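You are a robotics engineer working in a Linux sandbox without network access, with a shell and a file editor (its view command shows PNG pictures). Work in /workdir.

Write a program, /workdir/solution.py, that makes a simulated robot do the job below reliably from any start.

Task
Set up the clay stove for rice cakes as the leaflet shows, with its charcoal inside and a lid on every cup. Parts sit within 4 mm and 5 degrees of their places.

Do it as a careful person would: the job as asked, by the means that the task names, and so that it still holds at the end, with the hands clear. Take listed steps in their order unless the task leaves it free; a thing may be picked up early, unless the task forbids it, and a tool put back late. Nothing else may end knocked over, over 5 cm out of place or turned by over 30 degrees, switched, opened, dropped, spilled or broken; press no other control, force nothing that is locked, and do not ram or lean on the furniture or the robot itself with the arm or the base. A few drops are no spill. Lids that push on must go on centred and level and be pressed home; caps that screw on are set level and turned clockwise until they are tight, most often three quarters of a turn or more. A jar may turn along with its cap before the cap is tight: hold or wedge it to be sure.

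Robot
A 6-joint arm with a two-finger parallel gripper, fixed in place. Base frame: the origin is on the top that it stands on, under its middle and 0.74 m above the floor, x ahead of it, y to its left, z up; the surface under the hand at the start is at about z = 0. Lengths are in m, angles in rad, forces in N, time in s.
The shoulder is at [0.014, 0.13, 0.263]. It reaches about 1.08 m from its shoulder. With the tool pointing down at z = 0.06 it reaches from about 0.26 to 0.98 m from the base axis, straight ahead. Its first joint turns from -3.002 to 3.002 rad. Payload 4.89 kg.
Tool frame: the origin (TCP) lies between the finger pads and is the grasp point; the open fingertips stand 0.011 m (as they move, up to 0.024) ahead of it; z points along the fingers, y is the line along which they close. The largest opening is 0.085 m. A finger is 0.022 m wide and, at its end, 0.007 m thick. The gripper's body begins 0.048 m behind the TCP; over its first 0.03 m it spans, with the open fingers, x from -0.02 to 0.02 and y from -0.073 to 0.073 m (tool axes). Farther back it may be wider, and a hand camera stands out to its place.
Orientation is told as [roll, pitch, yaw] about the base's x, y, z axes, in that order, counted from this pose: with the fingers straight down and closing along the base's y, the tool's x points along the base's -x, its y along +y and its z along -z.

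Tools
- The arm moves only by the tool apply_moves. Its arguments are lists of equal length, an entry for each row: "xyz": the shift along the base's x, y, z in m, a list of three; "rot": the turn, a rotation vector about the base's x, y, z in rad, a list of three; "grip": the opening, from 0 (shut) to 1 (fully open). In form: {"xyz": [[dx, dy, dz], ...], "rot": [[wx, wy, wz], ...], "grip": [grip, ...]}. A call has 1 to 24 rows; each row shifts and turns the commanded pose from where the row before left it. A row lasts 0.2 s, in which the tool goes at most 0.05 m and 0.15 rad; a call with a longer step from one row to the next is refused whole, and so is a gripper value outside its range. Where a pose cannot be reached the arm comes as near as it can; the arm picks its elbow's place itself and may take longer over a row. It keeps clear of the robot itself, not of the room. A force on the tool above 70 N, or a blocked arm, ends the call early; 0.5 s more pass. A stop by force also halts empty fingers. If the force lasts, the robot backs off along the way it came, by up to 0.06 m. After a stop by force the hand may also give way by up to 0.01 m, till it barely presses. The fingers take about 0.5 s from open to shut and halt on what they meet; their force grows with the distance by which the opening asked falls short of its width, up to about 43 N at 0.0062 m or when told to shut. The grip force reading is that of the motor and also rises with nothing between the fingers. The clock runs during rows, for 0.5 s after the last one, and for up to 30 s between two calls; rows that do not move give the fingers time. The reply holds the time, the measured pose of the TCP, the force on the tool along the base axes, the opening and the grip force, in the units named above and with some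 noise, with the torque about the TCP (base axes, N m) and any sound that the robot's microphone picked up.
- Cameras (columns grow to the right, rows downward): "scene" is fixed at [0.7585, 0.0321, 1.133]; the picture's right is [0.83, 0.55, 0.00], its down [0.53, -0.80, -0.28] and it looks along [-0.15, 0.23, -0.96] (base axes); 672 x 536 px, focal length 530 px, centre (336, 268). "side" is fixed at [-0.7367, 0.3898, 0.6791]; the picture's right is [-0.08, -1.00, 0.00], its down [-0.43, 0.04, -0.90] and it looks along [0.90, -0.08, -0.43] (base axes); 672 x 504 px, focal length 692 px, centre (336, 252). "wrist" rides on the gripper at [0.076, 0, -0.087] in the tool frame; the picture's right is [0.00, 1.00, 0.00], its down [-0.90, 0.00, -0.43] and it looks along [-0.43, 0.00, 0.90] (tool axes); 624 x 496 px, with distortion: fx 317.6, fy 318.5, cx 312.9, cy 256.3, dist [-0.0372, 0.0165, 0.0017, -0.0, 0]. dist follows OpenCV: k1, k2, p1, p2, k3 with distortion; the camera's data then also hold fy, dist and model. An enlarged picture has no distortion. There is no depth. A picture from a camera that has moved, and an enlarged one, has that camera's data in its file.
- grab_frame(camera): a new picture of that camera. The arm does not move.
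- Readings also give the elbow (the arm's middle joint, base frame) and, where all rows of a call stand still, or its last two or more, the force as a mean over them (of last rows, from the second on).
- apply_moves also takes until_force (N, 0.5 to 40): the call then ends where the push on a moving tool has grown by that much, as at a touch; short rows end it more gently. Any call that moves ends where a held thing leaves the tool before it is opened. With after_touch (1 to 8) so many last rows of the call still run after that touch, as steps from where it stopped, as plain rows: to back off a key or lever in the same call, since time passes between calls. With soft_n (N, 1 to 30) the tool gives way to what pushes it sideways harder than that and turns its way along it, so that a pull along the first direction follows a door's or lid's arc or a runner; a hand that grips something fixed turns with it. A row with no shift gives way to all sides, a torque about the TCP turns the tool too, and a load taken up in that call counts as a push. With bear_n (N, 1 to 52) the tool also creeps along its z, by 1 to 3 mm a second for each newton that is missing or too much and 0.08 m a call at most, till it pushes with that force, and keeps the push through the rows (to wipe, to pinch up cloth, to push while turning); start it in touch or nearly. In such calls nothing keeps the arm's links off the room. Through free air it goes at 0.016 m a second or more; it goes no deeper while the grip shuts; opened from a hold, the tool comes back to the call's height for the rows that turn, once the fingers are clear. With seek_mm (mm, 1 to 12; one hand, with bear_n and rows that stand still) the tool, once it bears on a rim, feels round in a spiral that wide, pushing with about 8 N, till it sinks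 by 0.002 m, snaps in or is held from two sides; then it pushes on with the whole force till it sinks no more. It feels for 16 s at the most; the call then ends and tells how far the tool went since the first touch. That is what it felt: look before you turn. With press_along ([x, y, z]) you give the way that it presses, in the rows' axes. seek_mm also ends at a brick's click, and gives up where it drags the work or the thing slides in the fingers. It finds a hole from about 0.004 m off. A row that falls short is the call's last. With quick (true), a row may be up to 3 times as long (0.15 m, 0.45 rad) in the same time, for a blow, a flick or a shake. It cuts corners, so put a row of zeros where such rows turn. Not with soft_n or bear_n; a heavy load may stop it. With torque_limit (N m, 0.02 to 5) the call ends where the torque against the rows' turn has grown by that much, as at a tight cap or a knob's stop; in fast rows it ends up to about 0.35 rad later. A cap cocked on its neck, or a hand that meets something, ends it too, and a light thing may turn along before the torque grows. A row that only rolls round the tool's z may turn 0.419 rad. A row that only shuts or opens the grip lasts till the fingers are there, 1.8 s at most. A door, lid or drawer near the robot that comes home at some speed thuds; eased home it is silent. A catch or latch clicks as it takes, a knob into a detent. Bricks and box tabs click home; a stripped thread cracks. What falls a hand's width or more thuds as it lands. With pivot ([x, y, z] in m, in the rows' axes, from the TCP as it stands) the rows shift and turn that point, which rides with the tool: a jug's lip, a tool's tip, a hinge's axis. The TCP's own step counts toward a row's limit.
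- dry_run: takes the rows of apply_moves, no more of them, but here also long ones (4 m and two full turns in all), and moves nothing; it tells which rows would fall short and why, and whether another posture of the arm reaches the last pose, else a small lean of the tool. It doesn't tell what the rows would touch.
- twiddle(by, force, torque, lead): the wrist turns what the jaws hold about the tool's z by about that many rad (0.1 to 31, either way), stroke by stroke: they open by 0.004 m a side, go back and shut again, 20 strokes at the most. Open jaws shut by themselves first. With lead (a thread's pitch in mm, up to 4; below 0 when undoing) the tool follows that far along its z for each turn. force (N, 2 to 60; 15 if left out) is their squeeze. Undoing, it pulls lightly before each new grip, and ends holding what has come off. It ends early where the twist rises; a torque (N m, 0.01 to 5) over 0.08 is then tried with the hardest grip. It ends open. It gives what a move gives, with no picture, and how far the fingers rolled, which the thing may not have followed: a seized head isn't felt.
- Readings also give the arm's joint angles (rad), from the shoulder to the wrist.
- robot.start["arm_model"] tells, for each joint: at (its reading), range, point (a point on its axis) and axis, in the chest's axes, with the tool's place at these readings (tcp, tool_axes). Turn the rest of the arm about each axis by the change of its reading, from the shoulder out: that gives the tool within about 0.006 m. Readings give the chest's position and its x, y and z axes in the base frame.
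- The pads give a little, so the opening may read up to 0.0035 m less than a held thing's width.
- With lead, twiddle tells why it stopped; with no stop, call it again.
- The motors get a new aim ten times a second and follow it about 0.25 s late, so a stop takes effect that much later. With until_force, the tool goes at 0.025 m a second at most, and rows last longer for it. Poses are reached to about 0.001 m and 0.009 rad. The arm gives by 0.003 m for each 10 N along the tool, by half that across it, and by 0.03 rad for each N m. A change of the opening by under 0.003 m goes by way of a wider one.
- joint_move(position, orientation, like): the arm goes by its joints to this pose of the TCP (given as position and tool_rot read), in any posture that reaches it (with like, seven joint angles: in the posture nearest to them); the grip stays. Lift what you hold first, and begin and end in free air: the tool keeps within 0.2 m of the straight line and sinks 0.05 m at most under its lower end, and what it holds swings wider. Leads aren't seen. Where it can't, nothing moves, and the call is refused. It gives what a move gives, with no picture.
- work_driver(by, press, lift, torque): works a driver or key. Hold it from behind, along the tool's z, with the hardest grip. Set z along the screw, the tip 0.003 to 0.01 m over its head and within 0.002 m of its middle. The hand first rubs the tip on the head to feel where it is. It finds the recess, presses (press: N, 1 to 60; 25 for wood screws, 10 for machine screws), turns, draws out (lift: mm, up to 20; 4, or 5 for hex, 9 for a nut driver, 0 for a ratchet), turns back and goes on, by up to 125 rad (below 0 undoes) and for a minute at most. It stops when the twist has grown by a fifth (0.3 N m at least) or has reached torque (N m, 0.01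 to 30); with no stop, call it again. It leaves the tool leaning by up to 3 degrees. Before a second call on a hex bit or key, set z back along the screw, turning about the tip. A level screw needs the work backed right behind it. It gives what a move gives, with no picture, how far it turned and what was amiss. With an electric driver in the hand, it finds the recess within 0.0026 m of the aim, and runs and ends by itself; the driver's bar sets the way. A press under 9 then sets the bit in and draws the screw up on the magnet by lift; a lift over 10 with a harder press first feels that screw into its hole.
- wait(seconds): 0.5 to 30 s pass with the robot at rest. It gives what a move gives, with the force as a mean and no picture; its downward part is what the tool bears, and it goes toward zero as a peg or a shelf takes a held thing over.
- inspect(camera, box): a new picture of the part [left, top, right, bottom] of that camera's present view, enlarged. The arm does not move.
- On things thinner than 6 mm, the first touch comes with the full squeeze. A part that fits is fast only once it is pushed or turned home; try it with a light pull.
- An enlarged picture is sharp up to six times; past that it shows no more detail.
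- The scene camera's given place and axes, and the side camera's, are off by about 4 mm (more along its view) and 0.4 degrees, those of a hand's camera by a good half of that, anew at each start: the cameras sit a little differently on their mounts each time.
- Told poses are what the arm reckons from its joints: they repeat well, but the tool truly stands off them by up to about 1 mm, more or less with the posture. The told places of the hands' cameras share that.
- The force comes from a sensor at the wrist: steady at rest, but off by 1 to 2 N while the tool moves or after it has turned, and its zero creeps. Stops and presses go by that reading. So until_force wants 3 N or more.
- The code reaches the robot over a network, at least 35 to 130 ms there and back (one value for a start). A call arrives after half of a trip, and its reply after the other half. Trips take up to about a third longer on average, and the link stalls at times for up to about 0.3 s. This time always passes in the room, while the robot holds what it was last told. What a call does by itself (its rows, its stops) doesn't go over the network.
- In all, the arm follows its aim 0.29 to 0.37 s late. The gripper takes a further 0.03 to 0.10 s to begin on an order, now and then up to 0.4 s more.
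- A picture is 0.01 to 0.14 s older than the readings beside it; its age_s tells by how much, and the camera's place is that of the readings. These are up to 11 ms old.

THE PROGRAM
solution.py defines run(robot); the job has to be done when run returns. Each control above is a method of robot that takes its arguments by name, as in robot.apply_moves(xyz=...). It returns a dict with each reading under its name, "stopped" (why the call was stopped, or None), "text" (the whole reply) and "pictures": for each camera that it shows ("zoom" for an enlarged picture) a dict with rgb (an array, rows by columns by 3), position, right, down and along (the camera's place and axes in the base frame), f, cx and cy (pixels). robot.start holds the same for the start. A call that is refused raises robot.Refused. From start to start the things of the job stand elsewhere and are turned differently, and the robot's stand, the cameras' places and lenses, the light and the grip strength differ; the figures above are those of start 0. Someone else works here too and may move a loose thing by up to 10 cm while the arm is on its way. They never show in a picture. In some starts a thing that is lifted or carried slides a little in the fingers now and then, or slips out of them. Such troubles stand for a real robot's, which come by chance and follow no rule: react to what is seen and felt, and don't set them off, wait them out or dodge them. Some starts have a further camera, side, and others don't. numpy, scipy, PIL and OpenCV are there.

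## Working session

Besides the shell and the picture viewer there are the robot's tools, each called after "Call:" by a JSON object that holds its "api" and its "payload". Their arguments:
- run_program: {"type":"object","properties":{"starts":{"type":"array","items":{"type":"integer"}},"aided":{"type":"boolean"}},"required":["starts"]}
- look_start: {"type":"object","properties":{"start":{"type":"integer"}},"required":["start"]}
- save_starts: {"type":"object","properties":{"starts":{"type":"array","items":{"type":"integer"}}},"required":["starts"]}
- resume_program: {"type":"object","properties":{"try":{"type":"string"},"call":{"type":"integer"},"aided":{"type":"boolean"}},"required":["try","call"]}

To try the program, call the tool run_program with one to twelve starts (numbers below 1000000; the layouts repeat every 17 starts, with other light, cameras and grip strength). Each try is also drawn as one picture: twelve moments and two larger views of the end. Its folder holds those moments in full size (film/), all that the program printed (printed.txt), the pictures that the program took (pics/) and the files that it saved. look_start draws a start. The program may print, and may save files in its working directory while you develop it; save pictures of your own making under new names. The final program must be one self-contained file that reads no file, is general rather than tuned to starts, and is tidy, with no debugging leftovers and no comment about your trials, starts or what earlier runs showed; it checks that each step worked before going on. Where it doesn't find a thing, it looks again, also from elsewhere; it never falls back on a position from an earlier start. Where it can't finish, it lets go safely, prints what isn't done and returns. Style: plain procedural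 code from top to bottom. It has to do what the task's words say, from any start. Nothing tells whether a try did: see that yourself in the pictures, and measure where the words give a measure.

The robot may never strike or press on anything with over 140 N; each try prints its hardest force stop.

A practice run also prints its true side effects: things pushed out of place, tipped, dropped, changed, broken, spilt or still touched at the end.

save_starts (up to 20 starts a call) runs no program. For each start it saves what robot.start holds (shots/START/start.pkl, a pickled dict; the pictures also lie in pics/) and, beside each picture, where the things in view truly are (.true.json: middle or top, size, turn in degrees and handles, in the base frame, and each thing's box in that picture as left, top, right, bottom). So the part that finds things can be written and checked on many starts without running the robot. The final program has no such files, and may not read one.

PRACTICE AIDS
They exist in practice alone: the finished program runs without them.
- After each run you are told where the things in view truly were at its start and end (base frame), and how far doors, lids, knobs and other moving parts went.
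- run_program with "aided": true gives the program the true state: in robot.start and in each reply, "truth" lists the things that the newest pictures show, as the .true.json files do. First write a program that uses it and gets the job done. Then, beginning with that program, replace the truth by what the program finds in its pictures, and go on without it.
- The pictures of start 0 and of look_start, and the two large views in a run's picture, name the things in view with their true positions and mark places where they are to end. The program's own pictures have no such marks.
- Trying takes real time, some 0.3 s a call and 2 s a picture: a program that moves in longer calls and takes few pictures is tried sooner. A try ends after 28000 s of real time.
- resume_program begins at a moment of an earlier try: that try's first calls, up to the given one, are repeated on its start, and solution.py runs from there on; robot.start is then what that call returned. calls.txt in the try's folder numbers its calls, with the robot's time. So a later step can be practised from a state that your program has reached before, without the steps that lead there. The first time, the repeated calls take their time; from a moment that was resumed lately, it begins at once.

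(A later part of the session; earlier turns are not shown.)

```bash
cd /workdir/dev; wc -l src/*; cat src/30_moving.py
```

```text
  255 src/10_shapes.py
  305 src/20_seeing.py
  356 src/30_moving.py
  340 src/40_finding.py
  350 src/50_steps.py
 1606 total


# ---------------------------------------------------------------- the robot and its wrist camera

OPEN = 0.085
SQUEEZE = 0.011
LOOK_BACK = 0.055
STAND = Record(low=np.array([-0.15, -0.21]), high=np.array([0.16, 0.135]), bottom=0.04, top=0.105)


def hand_of(reading):
    return frame(reading["position"], *reading["tool_rot"][::-1]) @ FINGERS_DOWN


def make_rig(robot):
    """All that the program keeps track of."""
    start = robot.start
    joints = np.array(start["arm_model"]["point"]) + start["chest position"]
    hand = hand_of(start)
    table_tone = np.array([-0.18, 0.24, 4.85])
    return Record(robot=robot, reading=start, aim=hand, opening=OPEN, shoulder=joints[0],
                  mount=inverse(hand) @ told_camera(start["pictures"]["wrist"]), told_offset=np.zeros(3),
                  mount_error=np.zeros(6), camera_stops=[], table_tone={True: table_tone, False: table_tone},
                  table=None, leaflet=None, stove=None, mouth=None, holder=None, parts=[],
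                  load=None, held=None, grip=None)


def wrist_view(rig, picture):
    camera = frame(-rig.told_offset) @ told_camera(picture)
    return make_view(picture, camera @ nudge(rig.mount_error), camera @ inverse(rig.mount),
                     rig.reading["finger_gap"])


def look(rig):
    picture = rig.robot.grab_frame(camera="wrist")["pictures"]["wrist"]
    rig.camera_stops.append((hand_of(rig.reading), told_camera(picture)))
    return wrist_view(rig, picture)


def enlarged(rig, point, radius):
    """An enlarged wrist picture of what lies within the radius of the point."""
    whole = make_view(rig.robot.start["pictures"]["wrist"], hand_of(rig.reading) @ rig.mount)
    size = np.array(whole.rgb.shape[1::-1])
    depth = max(carried(inverse(whole.camera), point)[2], 0.05)
    half = np.minimum(radius * whole.focal[0] / depth * size / size[1], size / 2)
    middle = np.clip(project(whole, point), half, size - half)
    box = [int(v) for v in np.append(middle - half, middle + half)]
    picture = rig.robot.inspect(camera="wrist", box=box)["pictures"]["zoom"]
    rig.camera_stops.append((hand_of(rig.reading), told_camera(picture)))
    return picture


def look_at(rig, point, radius):
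    return wrist_view(rig, enlarged(rig, point, radius))


# ---------------------------------------------------------------- keeping clear

def bearing(rig, point):
    """The point's distance from the arm's first axis, and its direction."""
    x, y = np.asarray(point)[:2] - rig.shoulder[:2]
    return np.hypot(x, y), np.arctan2(y, x)


def polar(rig, hand):
    """The hand's bearing and height and, counted from the arm's direction, its two leans and its twist."""
    distance, direction = bearing(rig, hand[:3, 3])
    angles = Rotation.from_matrix((frame(yaw=-direction) @ hand @ FINGERS_DOWN)[:3, :3]).as_euler("XYZ")
    return np.array([distance, direction, hand[2, 3], *angles])


def hand_at(rig, distance, direction, height, sideways=0.0, outward=0.0, twist=0.0):
    place = frame((*rig.shoulder[:2], height), direction) @ frame((distance, 0, 0), roll=sideways)
    return place @ frame(pitch=outward) @ frame(yaw=twist) @ FINGERS_DOWN


def hand_yaw(rig, hand):
    """The hand's yaw, within half a turn of the arm's direction."""
    direction = bearing(rig, hand[:3, 3])[1]
    return direction + wrapped(yaw_of(hand @ FINGERS_DOWN) - direction)


def hand_balls(hand, gap):
    """The fingers (the first 32), links, body and camera as balls: rows of x, y, z and radius."""
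    half, tip = gap / 2 / MM, fingertip(gap) / MM
    quarter = [(x, half + y, tip - back, 0) for x in (0, 11) for y, back in ((0, 0), (7.5, 0), (14, 8), (14, 30))]
    quarter += [(14, half + 2, tip - 36, 0), (14, half + 31, tip - 39, 0), (20, half + 16, tip - 60, 0),
                (20, 0, -48, 0), (14, half / 2 + 52, -62, 0), (14, 68, -85, 0), (52, 20, -72, 0), (52, 20, -115, 0)]
    balls = [(a * x, b * y, z, r) for x, y, z, r in quarter for a in (-1, 1) for b in (-1, 1)]
    balls += [(x, y, z, 0) for x, z in ((86, -75), (96, -96), (63, -88)) for y in (-14, 14)]
    balls += [(0, 0, z, 42) for z in (-120, -160, -200)]
    balls = np.array(balls) * MM
    return np.column_stack([carried(hand, balls[:, :3]), balls[:, 3]])


def arm_balls(rig, hand):
    """The wrist and forearm as balls, the wrist's four first, and whether the arm reaches this pose with ease."""
    wrist = carried(hand, (0, 0, -0.242))
    distance, direction = bearing(rig, wrist)
    swing = direction - np.arcsin(min(0.134 / distance, 1))
    across = np.array([-np.sin(swing), np.cos(swing), 0])
    knuckle = wrist - 0.1 * unit(np.cross(hand[:3, 2], across))
    end = knuckle - 0.134 * across
    stretch = np.linalg.norm(end - rig.shoulder)
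    along = (end - rig.shoulder) / stretch
    bend = np.arccos(min((0.425 ** 2 + stretch ** 2 - 0.392 ** 2) / (2 * 0.425 * stretch), 1))
    elbow = rig.shoulder + 0.425 * (np.cos(bend) * along + np.sin(bend) * np.cross(along, across))
    joints = [(*p, 0.06) for p in (wrist, knuckle, (knuckle + end) / 2, end, elbow)]
    easy = distance > 0.29 and stretch < 0.804 and abs(wrapped(hand_yaw(rig, hand) - swing)) < 2.6
    return np.array(joints + [(*p, 0.045) for p in np.linspace(elbow, end, 9)]), easy


def obstacles(rig, but=None):
    """What stands on the table, as upright tubes: rows of x, y, inner and outer radius, bottom and top."""
    tubes = []

    def add(pose, x, y, *sizes):
        tubes.append((*carried(pose, (x * MM, y * MM, 0))[:2], *np.array(sizes) * MM))

    if rig.stove is not None:
        for bottom, top in pairwise((0, 25, 50, 62, 71, 80, 89, 98, 107, 116, 125)):
            add(rig.stove, 0, 0, max(68, 40 + 0.48 * bottom) * (top > 50), 85 + 0.25 * top, bottom, top)
        for x, y in circle_of(5, 110, 90 * DEG):
            add(rig.stove, x, y, 0, 8, 110, 140)
        for x, y in product((-32, -11, 11, 32), (-98, -118, -138)):
            add(rig.stove, x, y, 0, 13.5, 0, 52)
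    if rig.holder is not None:
        for x in (-26, 0, 26):
            add(rig.holder, x, 0, 0, 24, 0, 8)
            add(rig.holder, x, 0, 0, 15, 0, 20)
    for part in rig.parts:
        if part is not but and part is not rig.load:
            points = points_of(part)
            upper = (KINDS[part.kind].shape[:, 2] > 0.015) & (part.kind in ("lid", "grate"))
            for group in (group for group in (points[upper], points[~upper]) if len(group)):
                middle = (group.min(0) + group.max(0))[:2] / 2
                radius = np.linalg.norm(group[:, :2] - middle, axis=1).max()
                tubes.append((*middle, 0, radius, points[:, 2].min(), group[:, 2].max()))
    return np.array(tubes).reshape(-1, 6)


def stove_leeway(rig, tubes):
    """The obstacles with one more, over all of the places to which someone may have moved the stove."""
    if rig.stove is None:
        return tubes
    return np.vstack([tubes, [*rig.stove[:2, 3], 0, 0.216, 0, tubes[:, 5].max()]])


def surroundings(rig, balls, tubes):
    """For each ball and each obstacle: how far beside it the ball is, and how far above its top."""
    distance = np.linalg.norm(balls[:, None, :2] - tubes[:, :2], axis=2)
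    beside = [np.maximum(distance - tubes[:, 3], tubes[:, 2] - distance),
              np.maximum(STAND.low - balls[:, :2], balls[:, :2] - STAND.high).max(1)]
    above = [balls[:, 2:3] - tubes[:, 5], balls[:, 2] - STAND.top]
    if rig.leaflet is not None:
        x, y, z = carried(inverse(rig.leaflet), balls[:, :3]).T
        beside.append(np.maximum(abs(x) - 0.213, -y))
        above.append(z - np.clip(1.7 * y + balls[:, 3], 0, 0.26))
    return np.column_stack(beside) - balls[:, 3:], np.column_stack(above) - balls[:, 3:]


def clearance(rig, balls, tubes, from_above=True):
    """The least room around the balls. Unless they come from above, the room under overhangs counts too."""
    room = np.maximum(*surroundings(rig, balls, tubes))
    if not from_above:
        bottoms = np.append(tubes[:, 4], [STAND.bottom, -1])[:room.shape[1]]
        room = np.maximum(room, bottoms - balls[:, 2:3] - balls[:, 3:])
    return room.min()


def wall_clearance(rig, balls):
    """The least room to the table's far edges, beyond which the walls are."""
    return (rig.table.max((0, 1)) - 0.015 - balls[:, :2] - balls[:, 3:]).min()


def as_balls(points):
    return np.column_stack([points, np.zeros(len(points))])


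def safe_height(rig, hand, tubes):
    """The lowest height of the TCP at which the wrist, the hand and its load pass over everything here."""
    balls = np.vstack([hand_balls(hand, max(rig.opening, rig.reading["finger_gap"])), arm_balls(rig, hand)[0][:4]])
    if rig.load:
        points = points_of(rig.load, hand @ rig.held)
        points[:, 2] = points[:, 2].min()
        balls = np.vstack([balls, as_balls(points[::4])])
    beside, above = surroundings(rig, balls, tubes)
    loose = max([KINDS[part.kind].height * MM for part in rig.parts if not part.placed and part is not rig.load],
                default=0)
    return hand[2, 3] + 0.016 - min(above[beside < 0.02].min(initial=1), (balls[:, 2] - balls[:, 3]).min() - loose)


# ---------------------------------------------------------------- moving

def send(rig, poses, **options):
    """Moves through the poses, a row for each. Tells why the arm stopped early, if it did."""
    for first in range(0, len(poses), 24):
        batch = [rig.aim] + poses[first:first + 24]
        rows = list(pairwise(batch))
        rig.reading = rig.robot.apply_moves(xyz=[(b[:3, 3] - a[:3, 3]).tolist() for a, b in rows],
                                            rot=[turn_between(a, b).tolist() for a, b in rows],
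                                            grip=[float(rig.opening / OPEN)] * len(rows), **options)
        hand, rig.aim = hand_of(rig.reading), batch[-1].copy()
        if rig.reading["stopped"] or np.linalg.norm(hand[:3, 3] - rig.aim[:3, 3]) > 0.008:
            rig.aim = hand
            return rig.reading["stopped"] or "the arm fell short"
    return None


def eased(rig, course, length, angle):
    """Rows along course(share), starting and ending gently."""
    count = int(np.ceil(1.5 * max(length / (0.036 if rig.load else 0.046), angle / 0.135))) + 1
    shares = np.arange(1, count + 1) / count
    return [course(share) for share in shares * shares * (3 - 2 * shares)]


def straight(rig, start, goal):
    shift, turn = goal[:3, 3] - start[:3, 3], turn_between(start, goal)

    def course(share):
        pose = nudge(np.append(start[:3, 3] + share * shift, share * turn))
        pose[:3, :3] = pose[:3, :3] @ start[:3, :3]
        return pose

    return eased(rig, course, np.linalg.norm(shift), np.linalg.norm(turn))


def run_legs(rig, legs):
    """Moves through free air, in as few calls as end between legs."""
    batches = [[]]
    for leg in legs:
        if batches[-1] and len(batches[-1]) + len(leg) > 24:
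            batches.append([])
        batches[-1] += leg
    for batch in batches:
        reason = send(rig, batch)
        if reason:
            raise Trouble(reason)
    hand = hand_of(rig.reading)
    drift = nudge(0.3 * np.append(hand[:3, 3] - rig.aim[:3, 3], turn_between(rig.aim, hand)))
    rig.aim[:3, 3] += drift[:3, 3]
    rig.aim[:3, :3] = drift[:3, :3] @ rig.aim[:3, :3]


def move(rig, *goals):
    run_legs(rig, [straight(rig, a, b) for a, b in zip((rig.aim,) + goals, goals)])


def travel(rig, goal, opening=None):
    """Goes up, round the base and over whatever may be in the way, and gently down to the goal."""
    if opening is not None:
        rig.opening = opening
    start, end = polar(rig, rig.aim), polar(rig, goal)

    def pose_at(share, height=None):
        distance, direction, z, *angles = start + share * (end - start)
        return hand_at(rig, distance, direction, z if height is None else height, *angles)

    shares, tubes = np.linspace(0, 1, 41), stove_leeway(rig, obstacles(rig))
    heights = np.array([max(safe_height(rig, pose_at(s), tubes), pose_at(s)[2, 3]) for s in shares])
    stride = 2 * apart(rig.aim, goal) * abs(shares[:, None] - shares)
    heights = (heights - stride).max(1)
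    for _ in range(300):
        heights[1:-1] = np.maximum(heights[1:-1], (heights[:-2] + heights[2:]) / 2)
    poses = [pose_at(s, z) for s, z in zip(shares, heights)]
    efforts = np.cumsum([0] + [max(np.linalg.norm(b[:3, 3] - a[:3, 3]), np.linalg.norm(turn_between(a, b)) / 2.9,
                                   1e-9) for a, b in pairwise(poses)])

    def course(share):
        share = np.interp(share * efforts[-1], efforts, shares)
        return pose_at(share, np.interp(share, shares, heights))

    legs = [eased(rig, course, efforts[-1], 0)]
    if heights[0] > start[2] + MM:
        legs.insert(0, straight(rig, rig.aim, poses[0]))
    run_legs(rig, legs)
    if heights[-1] > end[2] + 0.1 * MM and feel(rig, goal, 6):
        raise Trouble("the hand met something on its way down")


def feel(rig, goal, force, slow=0.0):
    """Goes gently in a line to the goal, the last stretch slowly, or till it touches. Tells if it touched."""
    start, shift = rig.aim, goal[:3, 3] - rig.aim[:3, 3]
    length = np.linalg.norm(shift)
    brisk = max(length - slow, 0)
    steps = np.append(np.linspace(0, brisk, 1 + int(np.ceil(brisk / 0.005)))[1:],
                      np.linspace(brisk, length, 1 + int(np.ceil((length - brisk) / 0.0012)))[1:])
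    touched = send(rig, [frame(step * unit(shift)) @ start for step in steps], until_force=force) is not None
    if rig.load and not holding(rig):
        raise Trouble(f"the {rig.load.kind} has slipped out")
    rig.aim = frame(unit(shift) * (unit(shift) @ (rig.aim - start)[:3, 3])) @ start
    return touched


def holding(rig):
    return abs(rig.reading["finger_gap"] + MM - rig.grip.width) < 0.0045


def set_fingers(rig, opening):
    rig.opening = opening
    send(rig, [rig.aim] * 2)
    return rig.reading["finger_gap"]


def in_reach(rig, *hands):
    """Asks the robot whether it gets to these poses, one after another, coming from free air."""
    distance, direction, height, *angles = polar(rig, hands[0])
    near = hand_at(rig, np.clip(distance, 0.4, 0.7), direction, height + 0.08, *angles)
    distance, direction, _, *angles = (polar(rig, rig.aim) + polar(rig, near)) / 2
    midway = hand_at(rig, np.clip(distance, 0.45, 0.65), direction, 0.25, *angles)
    rows = list(pairwise([rig.aim, midway, near, *hands]))
    return "would fall short" not in rig.robot.dry_run(
        xyz=[(b[:3, 3] - a[:3, 3]).tolist() for a, b in rows], rot=[turn_between(a, b).tolist() for a, b in rows],
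        grip=[float(rig.opening / OPEN)] * len(rows))["text"]


def choose(rig, options, gap, before, but=None):
    """Of (cost, hand) options, the cheapest that keeps clear and is in reach, coming from before(hand)."""
    tubes, rated = obstacles(rig, but), []
    for cost, hand in cheapest(options):
        if len(rated) >= 30 and cost > cheapest(rated)[29][0]:
            break
        balls = hand_balls(hand, gap)
        room = clearance(rig, balls, tubes, from_above=False)
        if min(room, balls[:, 2].min()) < MM:
            continue
        way = [before(hand), hand, backed(hand, LOOK_BACK), raised(hand, 0.06)]
        arms, easy = zip(*[arm_balls(rig, pose) for pose in way])
        bulk = np.vstack([balls[32:], arms[1]])
        room = min(room, (bulk[:, 2] - bulk[:, 3]).min(), wall_clearance(rig, np.vstack([balls, *arms])),
                   clearance(rig, hand_balls((hand + way[0]) / 2, gap), tubes, from_above=False),
                   clearance(rig, np.vstack([hand_balls(way[0], gap), arms[1]]), tubes))
        if room > MM and all(easy):
            rated.append((cost + (max(0, 0.014 - room) / 0.007) ** 2, way))
    for _, way in cheapest(rated)[:30]:
        if in_reach(rig, *way):
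            return way[1]
    raise Trouble("no clear pose of the hand is in reach")


def hiding(rig, hand, point, tubes):
    """A cost for how near to an obstacle the wrist camera's line of sight to the point runs."""
    sight = point + np.outer(np.arange(0.07, 0.2, 0.01), unit((hand @ rig.mount)[:3, 3] - point))
    return 200 * max(0, 0.02 - clearance(rig, as_balls(sight), tubes, from_above=False))


def hover(rig, point, height, turn=0.0, slant=0.0):
    """Brings the wrist camera to look at the point past the stove, with the TCP about that high above it.

    The turn is that of the hand from the arm's direction; the slant, in degrees, makes the view more oblique.
    """
    yaw, tubes, options = bearing(rig, point)[1] + turn, obstacles(rig), []
    for extra, lean, rise in product(range(-180, 180, 30), (0, 12, -12, 24, -24, 36, -36), (0, 0.08, 0.16)):
        hand = frame(point, yaw + extra * DEG, lean * DEG) @ frame((0.01, 0, height + rise)) @ FINGERS_DOWN
        options.append((abs(extra) / 60 + abs(lean + slant) / 20 + 12 * rise + hiding(rig, hand, point, tubes), hand))
    travel(rig, choose(rig, options, OPEN, lambda hand: hand), OPEN)
```

```bash
cd /workdir/dev; cat src/50_steps.py
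```

```text
# ---------------------------------------------------------------- taking

def usual_grasps(part):
    """Grasps with which the part can go straight into its place, as (cost, hand)."""
    kind = KINDS[part.kind]
    if part.kind == "plate":
        grips = [(turn, 0, 0.036 if turn % 72 else -0.036) for turn in range(0, 360, 36)]
    elif part.kind == "door":
        grips = [(turn, lean, 0) for turn in (90, 270) for lean in (-7, -17, -27)]
    else:
        leans = (0, 6, -6, 12, -12, 17, -17, 22, -22, 27, -27, 32, -32, 37, -37, 44)
        grips = [(turn, lean, 0) for turn in range(0, 360, 10) for lean in leans]
    for (turn, lean, aside), higher in product(np.array(grips) * (DEG, DEG, 1), (0, 3)):
        tips = (kind.band[0] + higher) * MM + 0.01 * abs(np.sin(lean))
        middle = (tips + kind.band[1] * MM) / 2
        pads = part.pose @ frame(yaw=turn) @ frame((0, aside, middle), pitch=lean) @ FINGERS_DOWN
        yield 4 * abs(lean) + 2 * higher, backed(pads, fingertip(kind.width * MM) - (middle - tips) / np.cos(lean))


def other_grasps(part, width, height, aside, yaws, slope, most):
    """Grasps by one of the other holds, as (cost, hand): the cheapest leave most room to turn the part upright."""
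    floor = max(0, points_of(part)[:, 2].min())
    for yaw, side, lean in product(yaws, (0, np.pi), np.arange(-most, most + 1, 6) * DEG):
        across = frame((0, 0, height * MM), yaw * DEG, roll=slope * DEG) @ frame((0, aside * MM, 0), side, lean)
        pads = part.pose @ across @ FINGERS_DOWN
        if lean_of(pads) < 62 * DEG and abs(pads[2, 1]) < 0.6:
            hand = backed(pads, fingertip(width * MM) - 0.008)
            lacking = max(0, floor + 0.0015 - hand_balls(hand, width * MM)[:32, 2].min())
            slant = abs(wrapped(lean, np.pi if KINDS[part.kind].reversible else TURN))
            for rise in np.arange(lacking, 0.01, 0.004):
                yield 4 * slant + 5 * abs(pads[2, 1]) + 250 * (rise - lacking), raised(hand, rise)


def plan_grasp(rig, part):
    """The hand's pose on the part, and how the fingers hold it."""
    kind, tubes, middle = KINDS[part.kind], obstacles(rig, part), middle_of(part)
    holds = [(other_grasps(part, *hold), hold[0], hold[0] + 12) for hold in HOLDS[part.kind]]
    usual = usual_grasps(part) if tilt_of(part.pose) < 50 * DEG else []
    for grasps, width, opening in [(usual, kind.width, kind.opening)] + holds:
        options = [(cost + lean_of(hand) + abs(wrapped(yaw_of(hand @ FINGERS_DOWN) - bearing(rig, middle)[1])) / 2
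                    + hiding(rig, backed(hand, LOOK_BACK), middle, tubes), hand)
                   for cost, hand in grasps if lean_of(hand) < 66 * DEG
                   and clearance(rig, hand_balls(hand, width * MM)[:32], tubes, from_above=False) > MM]
        for gap in (opening * MM, (width + 6) * MM):
            with suppress(Trouble):
                hand = choose(rig, options, gap, lambda hand: backed(hand, LOOK_BACK), but=part)
                fit_to_place = grasps is usual or (part.kind == "door" and width == kind.width)
                return hand, Record(width=width * MM, opening=gap, usual=fit_to_place)
    raise Trouble(f"the fingers cannot get at the {part.kind}")


def take(rig, part):
    """Looks at the part from close by till it is where it was expected, then grips it."""
    kind = KINDS[part.kind]
    for _ in range(6):
        if kind.ways and not part.measured:
            locate(rig, part)
        (grasp, rig.grip), expected = plan_grasp(rig, part), part.pose
        travel(rig, backed(grasp, LOOK_BACK), rig.grip.opening)
        update_places(rig, look(rig))
        if shifted(part, expected) > 0.03:
            continue
        if not measure(rig, part):
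            search(rig, part)
        elif shifted(part, expected) < 0.007:
            break
    else:
        raise Trouble(f"the {part.kind} does not keep still")
    grasp, expected = part.pose @ inverse(expected) @ grasp, part.pose
    if standing(part):
        move(rig, backed(grasp, (kind.height - kind.band[0] + 10) * MM))
    if feel(rig, grasp, 5, slow=0.003) and np.linalg.norm((rig.aim - grasp)[:3, 3]) > 0.002:
        raise Trouble(f"the fingers met something on their way to the {part.kind}")
    if standing(part) and (not measure(rig, part) or shifted(part, expected) > 0.004):
        raise Trouble(f"the {part.kind} has been moved")
    set_fingers(rig, max(0.0, rig.grip.width - SQUEEZE))
    if not holding(rig):
        set_fingers(rig, rig.grip.opening)
        raise Trouble(f"the fingers missed the {part.kind}")
    rig.load, rig.held, part.in_holder = part, inverse(hand_of(rig.reading)) @ part.pose, False


def way_out(rig):
    """The rise and the level shift that bring the hand and its load from under what overhangs them."""
    tubes = obstacles(rig)
    balls = np.vstack([hand_balls(rig.aim, rig.grip.width), as_balls(points_of(rig.load)[::3])])
    shifts = np.vstack([[0, 0]] + [circle_of(16, length) for length in (0.012, 0.025, 0.04, 0.06)])
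    options = []
    for rise, shift in product((0.009, 0.02, 0.035, 0.06), shifts):
        rooms = [clearance(rig, balls + [*(share * shift), rise, 0], tubes, from_above=share == 1)
                 for share in (0, 0.5, 1)]
        cost = 20 * sum(max(0, 0.005 - room) for room in rooms) + rise + np.linalg.norm(shift)
        options.append((cost, rise, shift))
        if cost < 0.02:
            break
    return cheapest(options)[0][1:]


def lift_clear(rig):
    rise, shift = way_out(rig)
    if shift.any():
        move(rig, raised(rig.aim, rise))
        if feel(rig, frame((*shift, 0)) @ rig.aim, 8):
            raise Trouble(f"the {rig.load.kind} is caught on something")


def check_load(rig):
    """Measures how the load sits in the fingers now."""
    part, kind = rig.load, KINDS[rig.load.kind]
    if not holding(rig):
        raise Trouble(f"the {part.kind} has slipped out")
    view = look_at(rig, middle_of(part, rig.aim @ rig.held), (max(kind.radius, kind.height / 2) + 14) * MM)
    pads = frame(carried(view.hand, (0, 0, fingertip(view.gap) - 0.006)), yaw_of(view.hand))
    for slide, droop in ((7, 8), (12, 25)):
        spans = (slide * MM, 2 * MM, slide * MM, droop / 3 * DEG, droop * DEG, 3 * DEG if kind.ways else 0)
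        pose, backing = fit([view], kind.shape, view.hand @ rig.held, spans, pads)
        if backing > 0.6:
            rig.held = inverse(view.hand) @ pose
            return
    raise Trouble(f"the {part.kind} does not sit in the fingers as it did")


# ---------------------------------------------------------------- putting

def let_go(rig):
    part = rig.load
    part.pose, part.measured = hand_of(rig.reading) @ rig.held, False
    set_fingers(rig, rig.grip.opening)
    rig.load = None
    move(rig, backed(rig.aim, LOOK_BACK))


def hand_for(rig, target, yaw):
    """The hand's pose that holds the load on the target, with the hand's yaw as near to this one as may be."""
    ways = KINDS[rig.load.kind].ways
    turn = wrapped(yaw - yaw_of(target @ inverse(rig.held) @ FINGERS_DOWN))
    if ways:
        turn -= wrapped(turn, TURN / ways)
    return target @ frame(yaw=turn) @ inverse(rig.held)


def put(rig, target):
    """Carries the load over the target, lowers it till it rests there and lets go."""
    part, kind = rig.load, KINDS[rig.load.kind]
    yaw, depth = hand_yaw(rig, rig.aim), (kind.sink + 8) * MM
    hands = [hand_for(rig, target, yaw + turn) for turn in np.arange(kind.ways or 36) * TURN / (kind.ways or 36)]
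    if part.kind == "door":
        hands = [max(hands, key=lambda hand: apart(backed(hand, 0.1), rig.stove))]
    hand = choose(rig, [(abs(hand_yaw(rig, hand) - yaw) / 2, hand) for hand in hands],
                  rig.grip.opening, lambda hand: raised(hand, depth))
    yaw = hand_yaw(rig, hand)
    travel(rig, raised(hand, depth + 0.01))
    for x, y in ((0, 0), (0, -0.8), (0, 0.8), (1.2, 0), (-1.2, 0), (0, -1.6), (0, 1.6)):
        check_load(rig)
        hand = hand_for(rig, target @ frame((x * MM, y * MM, 0)), yaw)
        move(rig, raised(hand, depth))
        touched = feel(rig, raised(hand, -0.005), 4, slow=0.008)
        short = rig.reading["position"][2] - hand[2, 3]
        if touched and short < 0.002:
            let_go(rig)
            return
        move(rig, raised(hand, depth + 0.004))
    raise Trouble(f"the {part.kind} does not go down into its place")


def free_spots(rig, radius):
    """The clearest places on the table near the hand, as (cost, xy)."""
    tubes, rated = stove_leeway(rig, obstacles(rig)) + [0, 0, 0, 0, 0, 1], []
    for xy in GRID[::9, ::9].reshape(-1, 2):
        if 0.34 < bearing(rig, xy)[0] < 0.8 and inside_table(rig, xy) > radius + 0.06:
            room, leeway = (clearance(rig, np.array([[*xy, 0, 0]]), some) - radius for some in (tubes[:-1], tubes))
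            if room > 0.005:
                crowding = (max(0, 0.06 - room) / 0.025) ** 2 + 20 * max(0, -leeway)
                rated.append((3 * np.linalg.norm(xy - rig.aim[:2, 3]) + crowding + 0.1 / inside_table(rig, xy), xy))
    return cheapest(rated)[:24:2]


def park(rig):
    """Sets the load down on the table, as nearly upright as the hand can turn it."""
    part, options = rig.load, []
    pitch, roll = 0, 0
    if rig.grip.usual:
        _, pitch, roll = Rotation.from_matrix((inverse(rig.held) @ FINGERS_DOWN)[:3, :3]).as_euler("ZYX")
    spots = free_spots(rig, size_of(part))
    for turn, tip in product(range(-180, 180, 30), range(-60, 61, 5)):
        hand = frame((0, 0, 0), yaw_of(rig.aim @ FINGERS_DOWN) + turn * DEG, pitch + tip * DEG, roll) @ FINGERS_DOWN
        pose = hand @ rig.held
        tilt = min(tilt_of(pose), np.pi - tilt_of(pose)) if KINDS[part.kind].reversible else tilt_of(pose)
        foot = np.append(middle_of(part, pose)[:2], points_of(part, pose)[:, 2].min())
        if lean_of(hand) < 62 * DEG:
            options += [(cost + 12 * tilt + lean_of(hand) + abs(turn) / 120, frame(np.append(xy, 0) - foot) @ hand)
                        for cost, xy in spots]
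    hand = choose(rig, options, rig.grip.opening, lambda hand: raised(hand, 0.025))
    travel(rig, raised(hand, 0.025))
    for _ in range(3):
        if rig.aim[2, 3] > hand[2, 3] + 0.002:
            feel(rig, raised(hand, -0.005), 4, slow=0.008)
    let_go(rig)
    part.pose = frame(middle_of(part) * [1, 1, 0], yaw_of(part.pose))


# ---------------------------------------------------------------- the job

def make_places():
    """The leaflet's places in its order. Each lies on another one or on the stove, at a height above the table."""
    def place(name, kind, on, x, y, height):
        return Record(name=name, kind=kind, on=on, offset=frame((x * MM, y * MM, 0)), height=height * MM,
                      part=None, tries=0)

    grate = place("the grate", "grate", None, 0, 0, 50)
    charcoal = place("the charcoal", "charcoal", grate, 0, 0, 59.8)
    door = place("the door", "door", None, 0, -134.4, 12)
    plate = place("the cup plate", "plate", None, 0, 0, 125)
    cups = [place(f"cup {k + 1}", "cup", plate, *hole, 121.8) for k, hole in enumerate(CUP_HOLES)]
    lids = [place(f"lid {k + 1}", "lid", cup, 0, 0, 140) for k, cup in enumerate(cups)]
    return [grate, charcoal, door, plate, *cups, *lids]


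def target_of(rig, place):
    base = place.on.part.pose if place.on else rig.mouth if place.kind == "door" else rig.stove
    return level(base @ place.offset, place.height)


def check_seat(rig, place, part, from_here):
    """Measures the part in the place, from more sides if it seems amiss, and notes whether it sits right."""
    kind, target = KINDS[place.kind], target_of(rig, place)
    shape = PLATE_RIM if part.kind == "plate" else kind.shape[kind.shape[:, 2] > (kind.sink - 0.5) * MM]
    spans = spans_of(5, 4, 1 if part.kind == "door" else 6, 6 if kind.ways else 0)
    top, views = carried(target, (0, 0, 0.7 * kind.height * MM)), []
    for turn in (0, 0.6, -0.6):
        if views or not from_here:
            hover(rig, top, look_height(part), turn + (facing_mouth(rig, top) if part.kind == "door" else 0))
        views.append(look_at(rig, top, (kind.radius + 16) * MM))
        pose, backing = fit(views, shape, target, spans)
        twist = abs(wrapped(yaw_of(pose) - yaw_of(target))) if kind.ways else 0
        part.measured = backing > 0.55
        part.pose = pose if part.measured else target
        part.placed = (part.measured and np.linalg.norm(middle_of(part) - middle_of(part, target)) < 0.003
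                       and max(tilt_of(pose), twist) < 3.5 * DEG)
        if part.placed:
            break
    place.part, part.seat = part if part.placed else None, inverse(rig.stove) @ part.pose


def covered(rig, places, place, part):
    """Whether another part hides the part in this place: one that belongs there, or one that has fallen on it."""
    above = [other for other in places if other.on is place or (other.kind, place.kind) == ("plate", "charcoal")]
    return any(other.part for other in above) or any(
        np.linalg.norm(middle_of(other) - middle_of(part)) < size_of(other) + size_of(part) + 0.01
        for other in fallen_parts(rig) if other is not part)


def review(rig, places):
    """Looks again at the stove and at all on it that can be seen, also at a part that has slipped into a place."""
    measure_stove(rig)
    for place in places:
        if place.on is None or place.on.part:
            target = target_of(rig, place)
            there = [part for part in rig.parts if part.kind == place.kind and not part.placed
                     and np.linalg.norm(middle_of(part) - middle_of(part, target)) < 0.005]
            for part in [place.part] if place.part else there[:1]:
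                if not covered(rig, places, place, part):
                    check_seat(rig, place, part, from_here=False)


def install(rig, place):
    """Brings a part to the place. One that is badly held for that is first stood on the table and taken anew."""
    loose = [part for part in rig.parts if part.kind == place.kind and not part.placed]
    if not loose:
        raise Trouble(f"no {place.kind} is left to take")
    part = min(loose, key=lambda part: (part.tries // 2, standing(part), bearing(rig, part.pose[:3, 3])[0]))
    part.tries += 1
    for _ in range(5):
        take(rig, part)
        lift_clear(rig)
        if rig.grip.usual and lean_of(inverse(rig.held)) < KINDS[place.kind].lean * DEG:
            put(rig, target_of(rig, place))
            check_seat(rig, place, part, from_here=True)
            break
        park(rig)
    if not part.placed:
        raise Trouble("it does not sit right")


def free_hand(rig):
    """Sets down what the hand still holds, or opens it and draws it back. Returns the part that it has lost."""
    part = rig.load
    if part and holding(rig):
        park(rig)
        return None
    if part:
        part.pose, part.measured, rig.load = rig.aim @ rig.held, False, None
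        set_fingers(rig, rig.grip.opening)
    move(rig, backed(rig.aim, 0.04))
    return part


def assemble(rig, places):
    """Fills the places in their order. After each mishap, and at the end, it reviews what is done."""
    upset = False
    while not all(place.part for place in places):
        place = next(place for place in places if not place.part)
        place.tries += 1
        if place.tries > 15:
            raise Trouble(f"{place.name} does not get into its place")
        try:
            if upset:
                lost = free_hand(rig)
                if lost:
                    search(rig, lost)
            else:
                install(rig, place)
            if upset or all(other.part for other in places):
                review(rig, places)
            upset = False
        except Trouble as trouble:
            print(f"Trouble with {place.name}: {trouble}.")
            upset = not upset or rig.load is not None


def withdraw(rig):
    """Leaves nothing in the hand, and the hand well above everything."""
    try:
        if rig.load:
            free_hand(rig)
    except Trouble:
        if rig.load and holding(rig):
            feel(rig, raised(rig.aim, -rig.aim[2, 3]), 4)
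            let_go(rig)
    distance, direction = bearing(rig, rig.aim[:3, 3])
    travel(rig, hand_at(rig, np.clip(distance, 0.4, 0.6), direction, 0.36), OPEN)


def run(robot):
    rig, places = make_rig(robot), make_places()
    try:
        survey(rig)
        calibrate(rig)
        measure_stove(rig)
        assemble(rig, places)
    except (Trouble, robot.Refused) as trouble:
        print(f"Stopping: {trouble}.")
    try:
        withdraw(rig)
    except (Trouble, robot.Refused) as trouble:
        print(f"The hand could not be drawn back: {trouble}.")
    missing = [place.name for place in places if not place.part]
    print("Not in place: " + ", ".join(missing) + "." if missing else "The stove is set up.")
```

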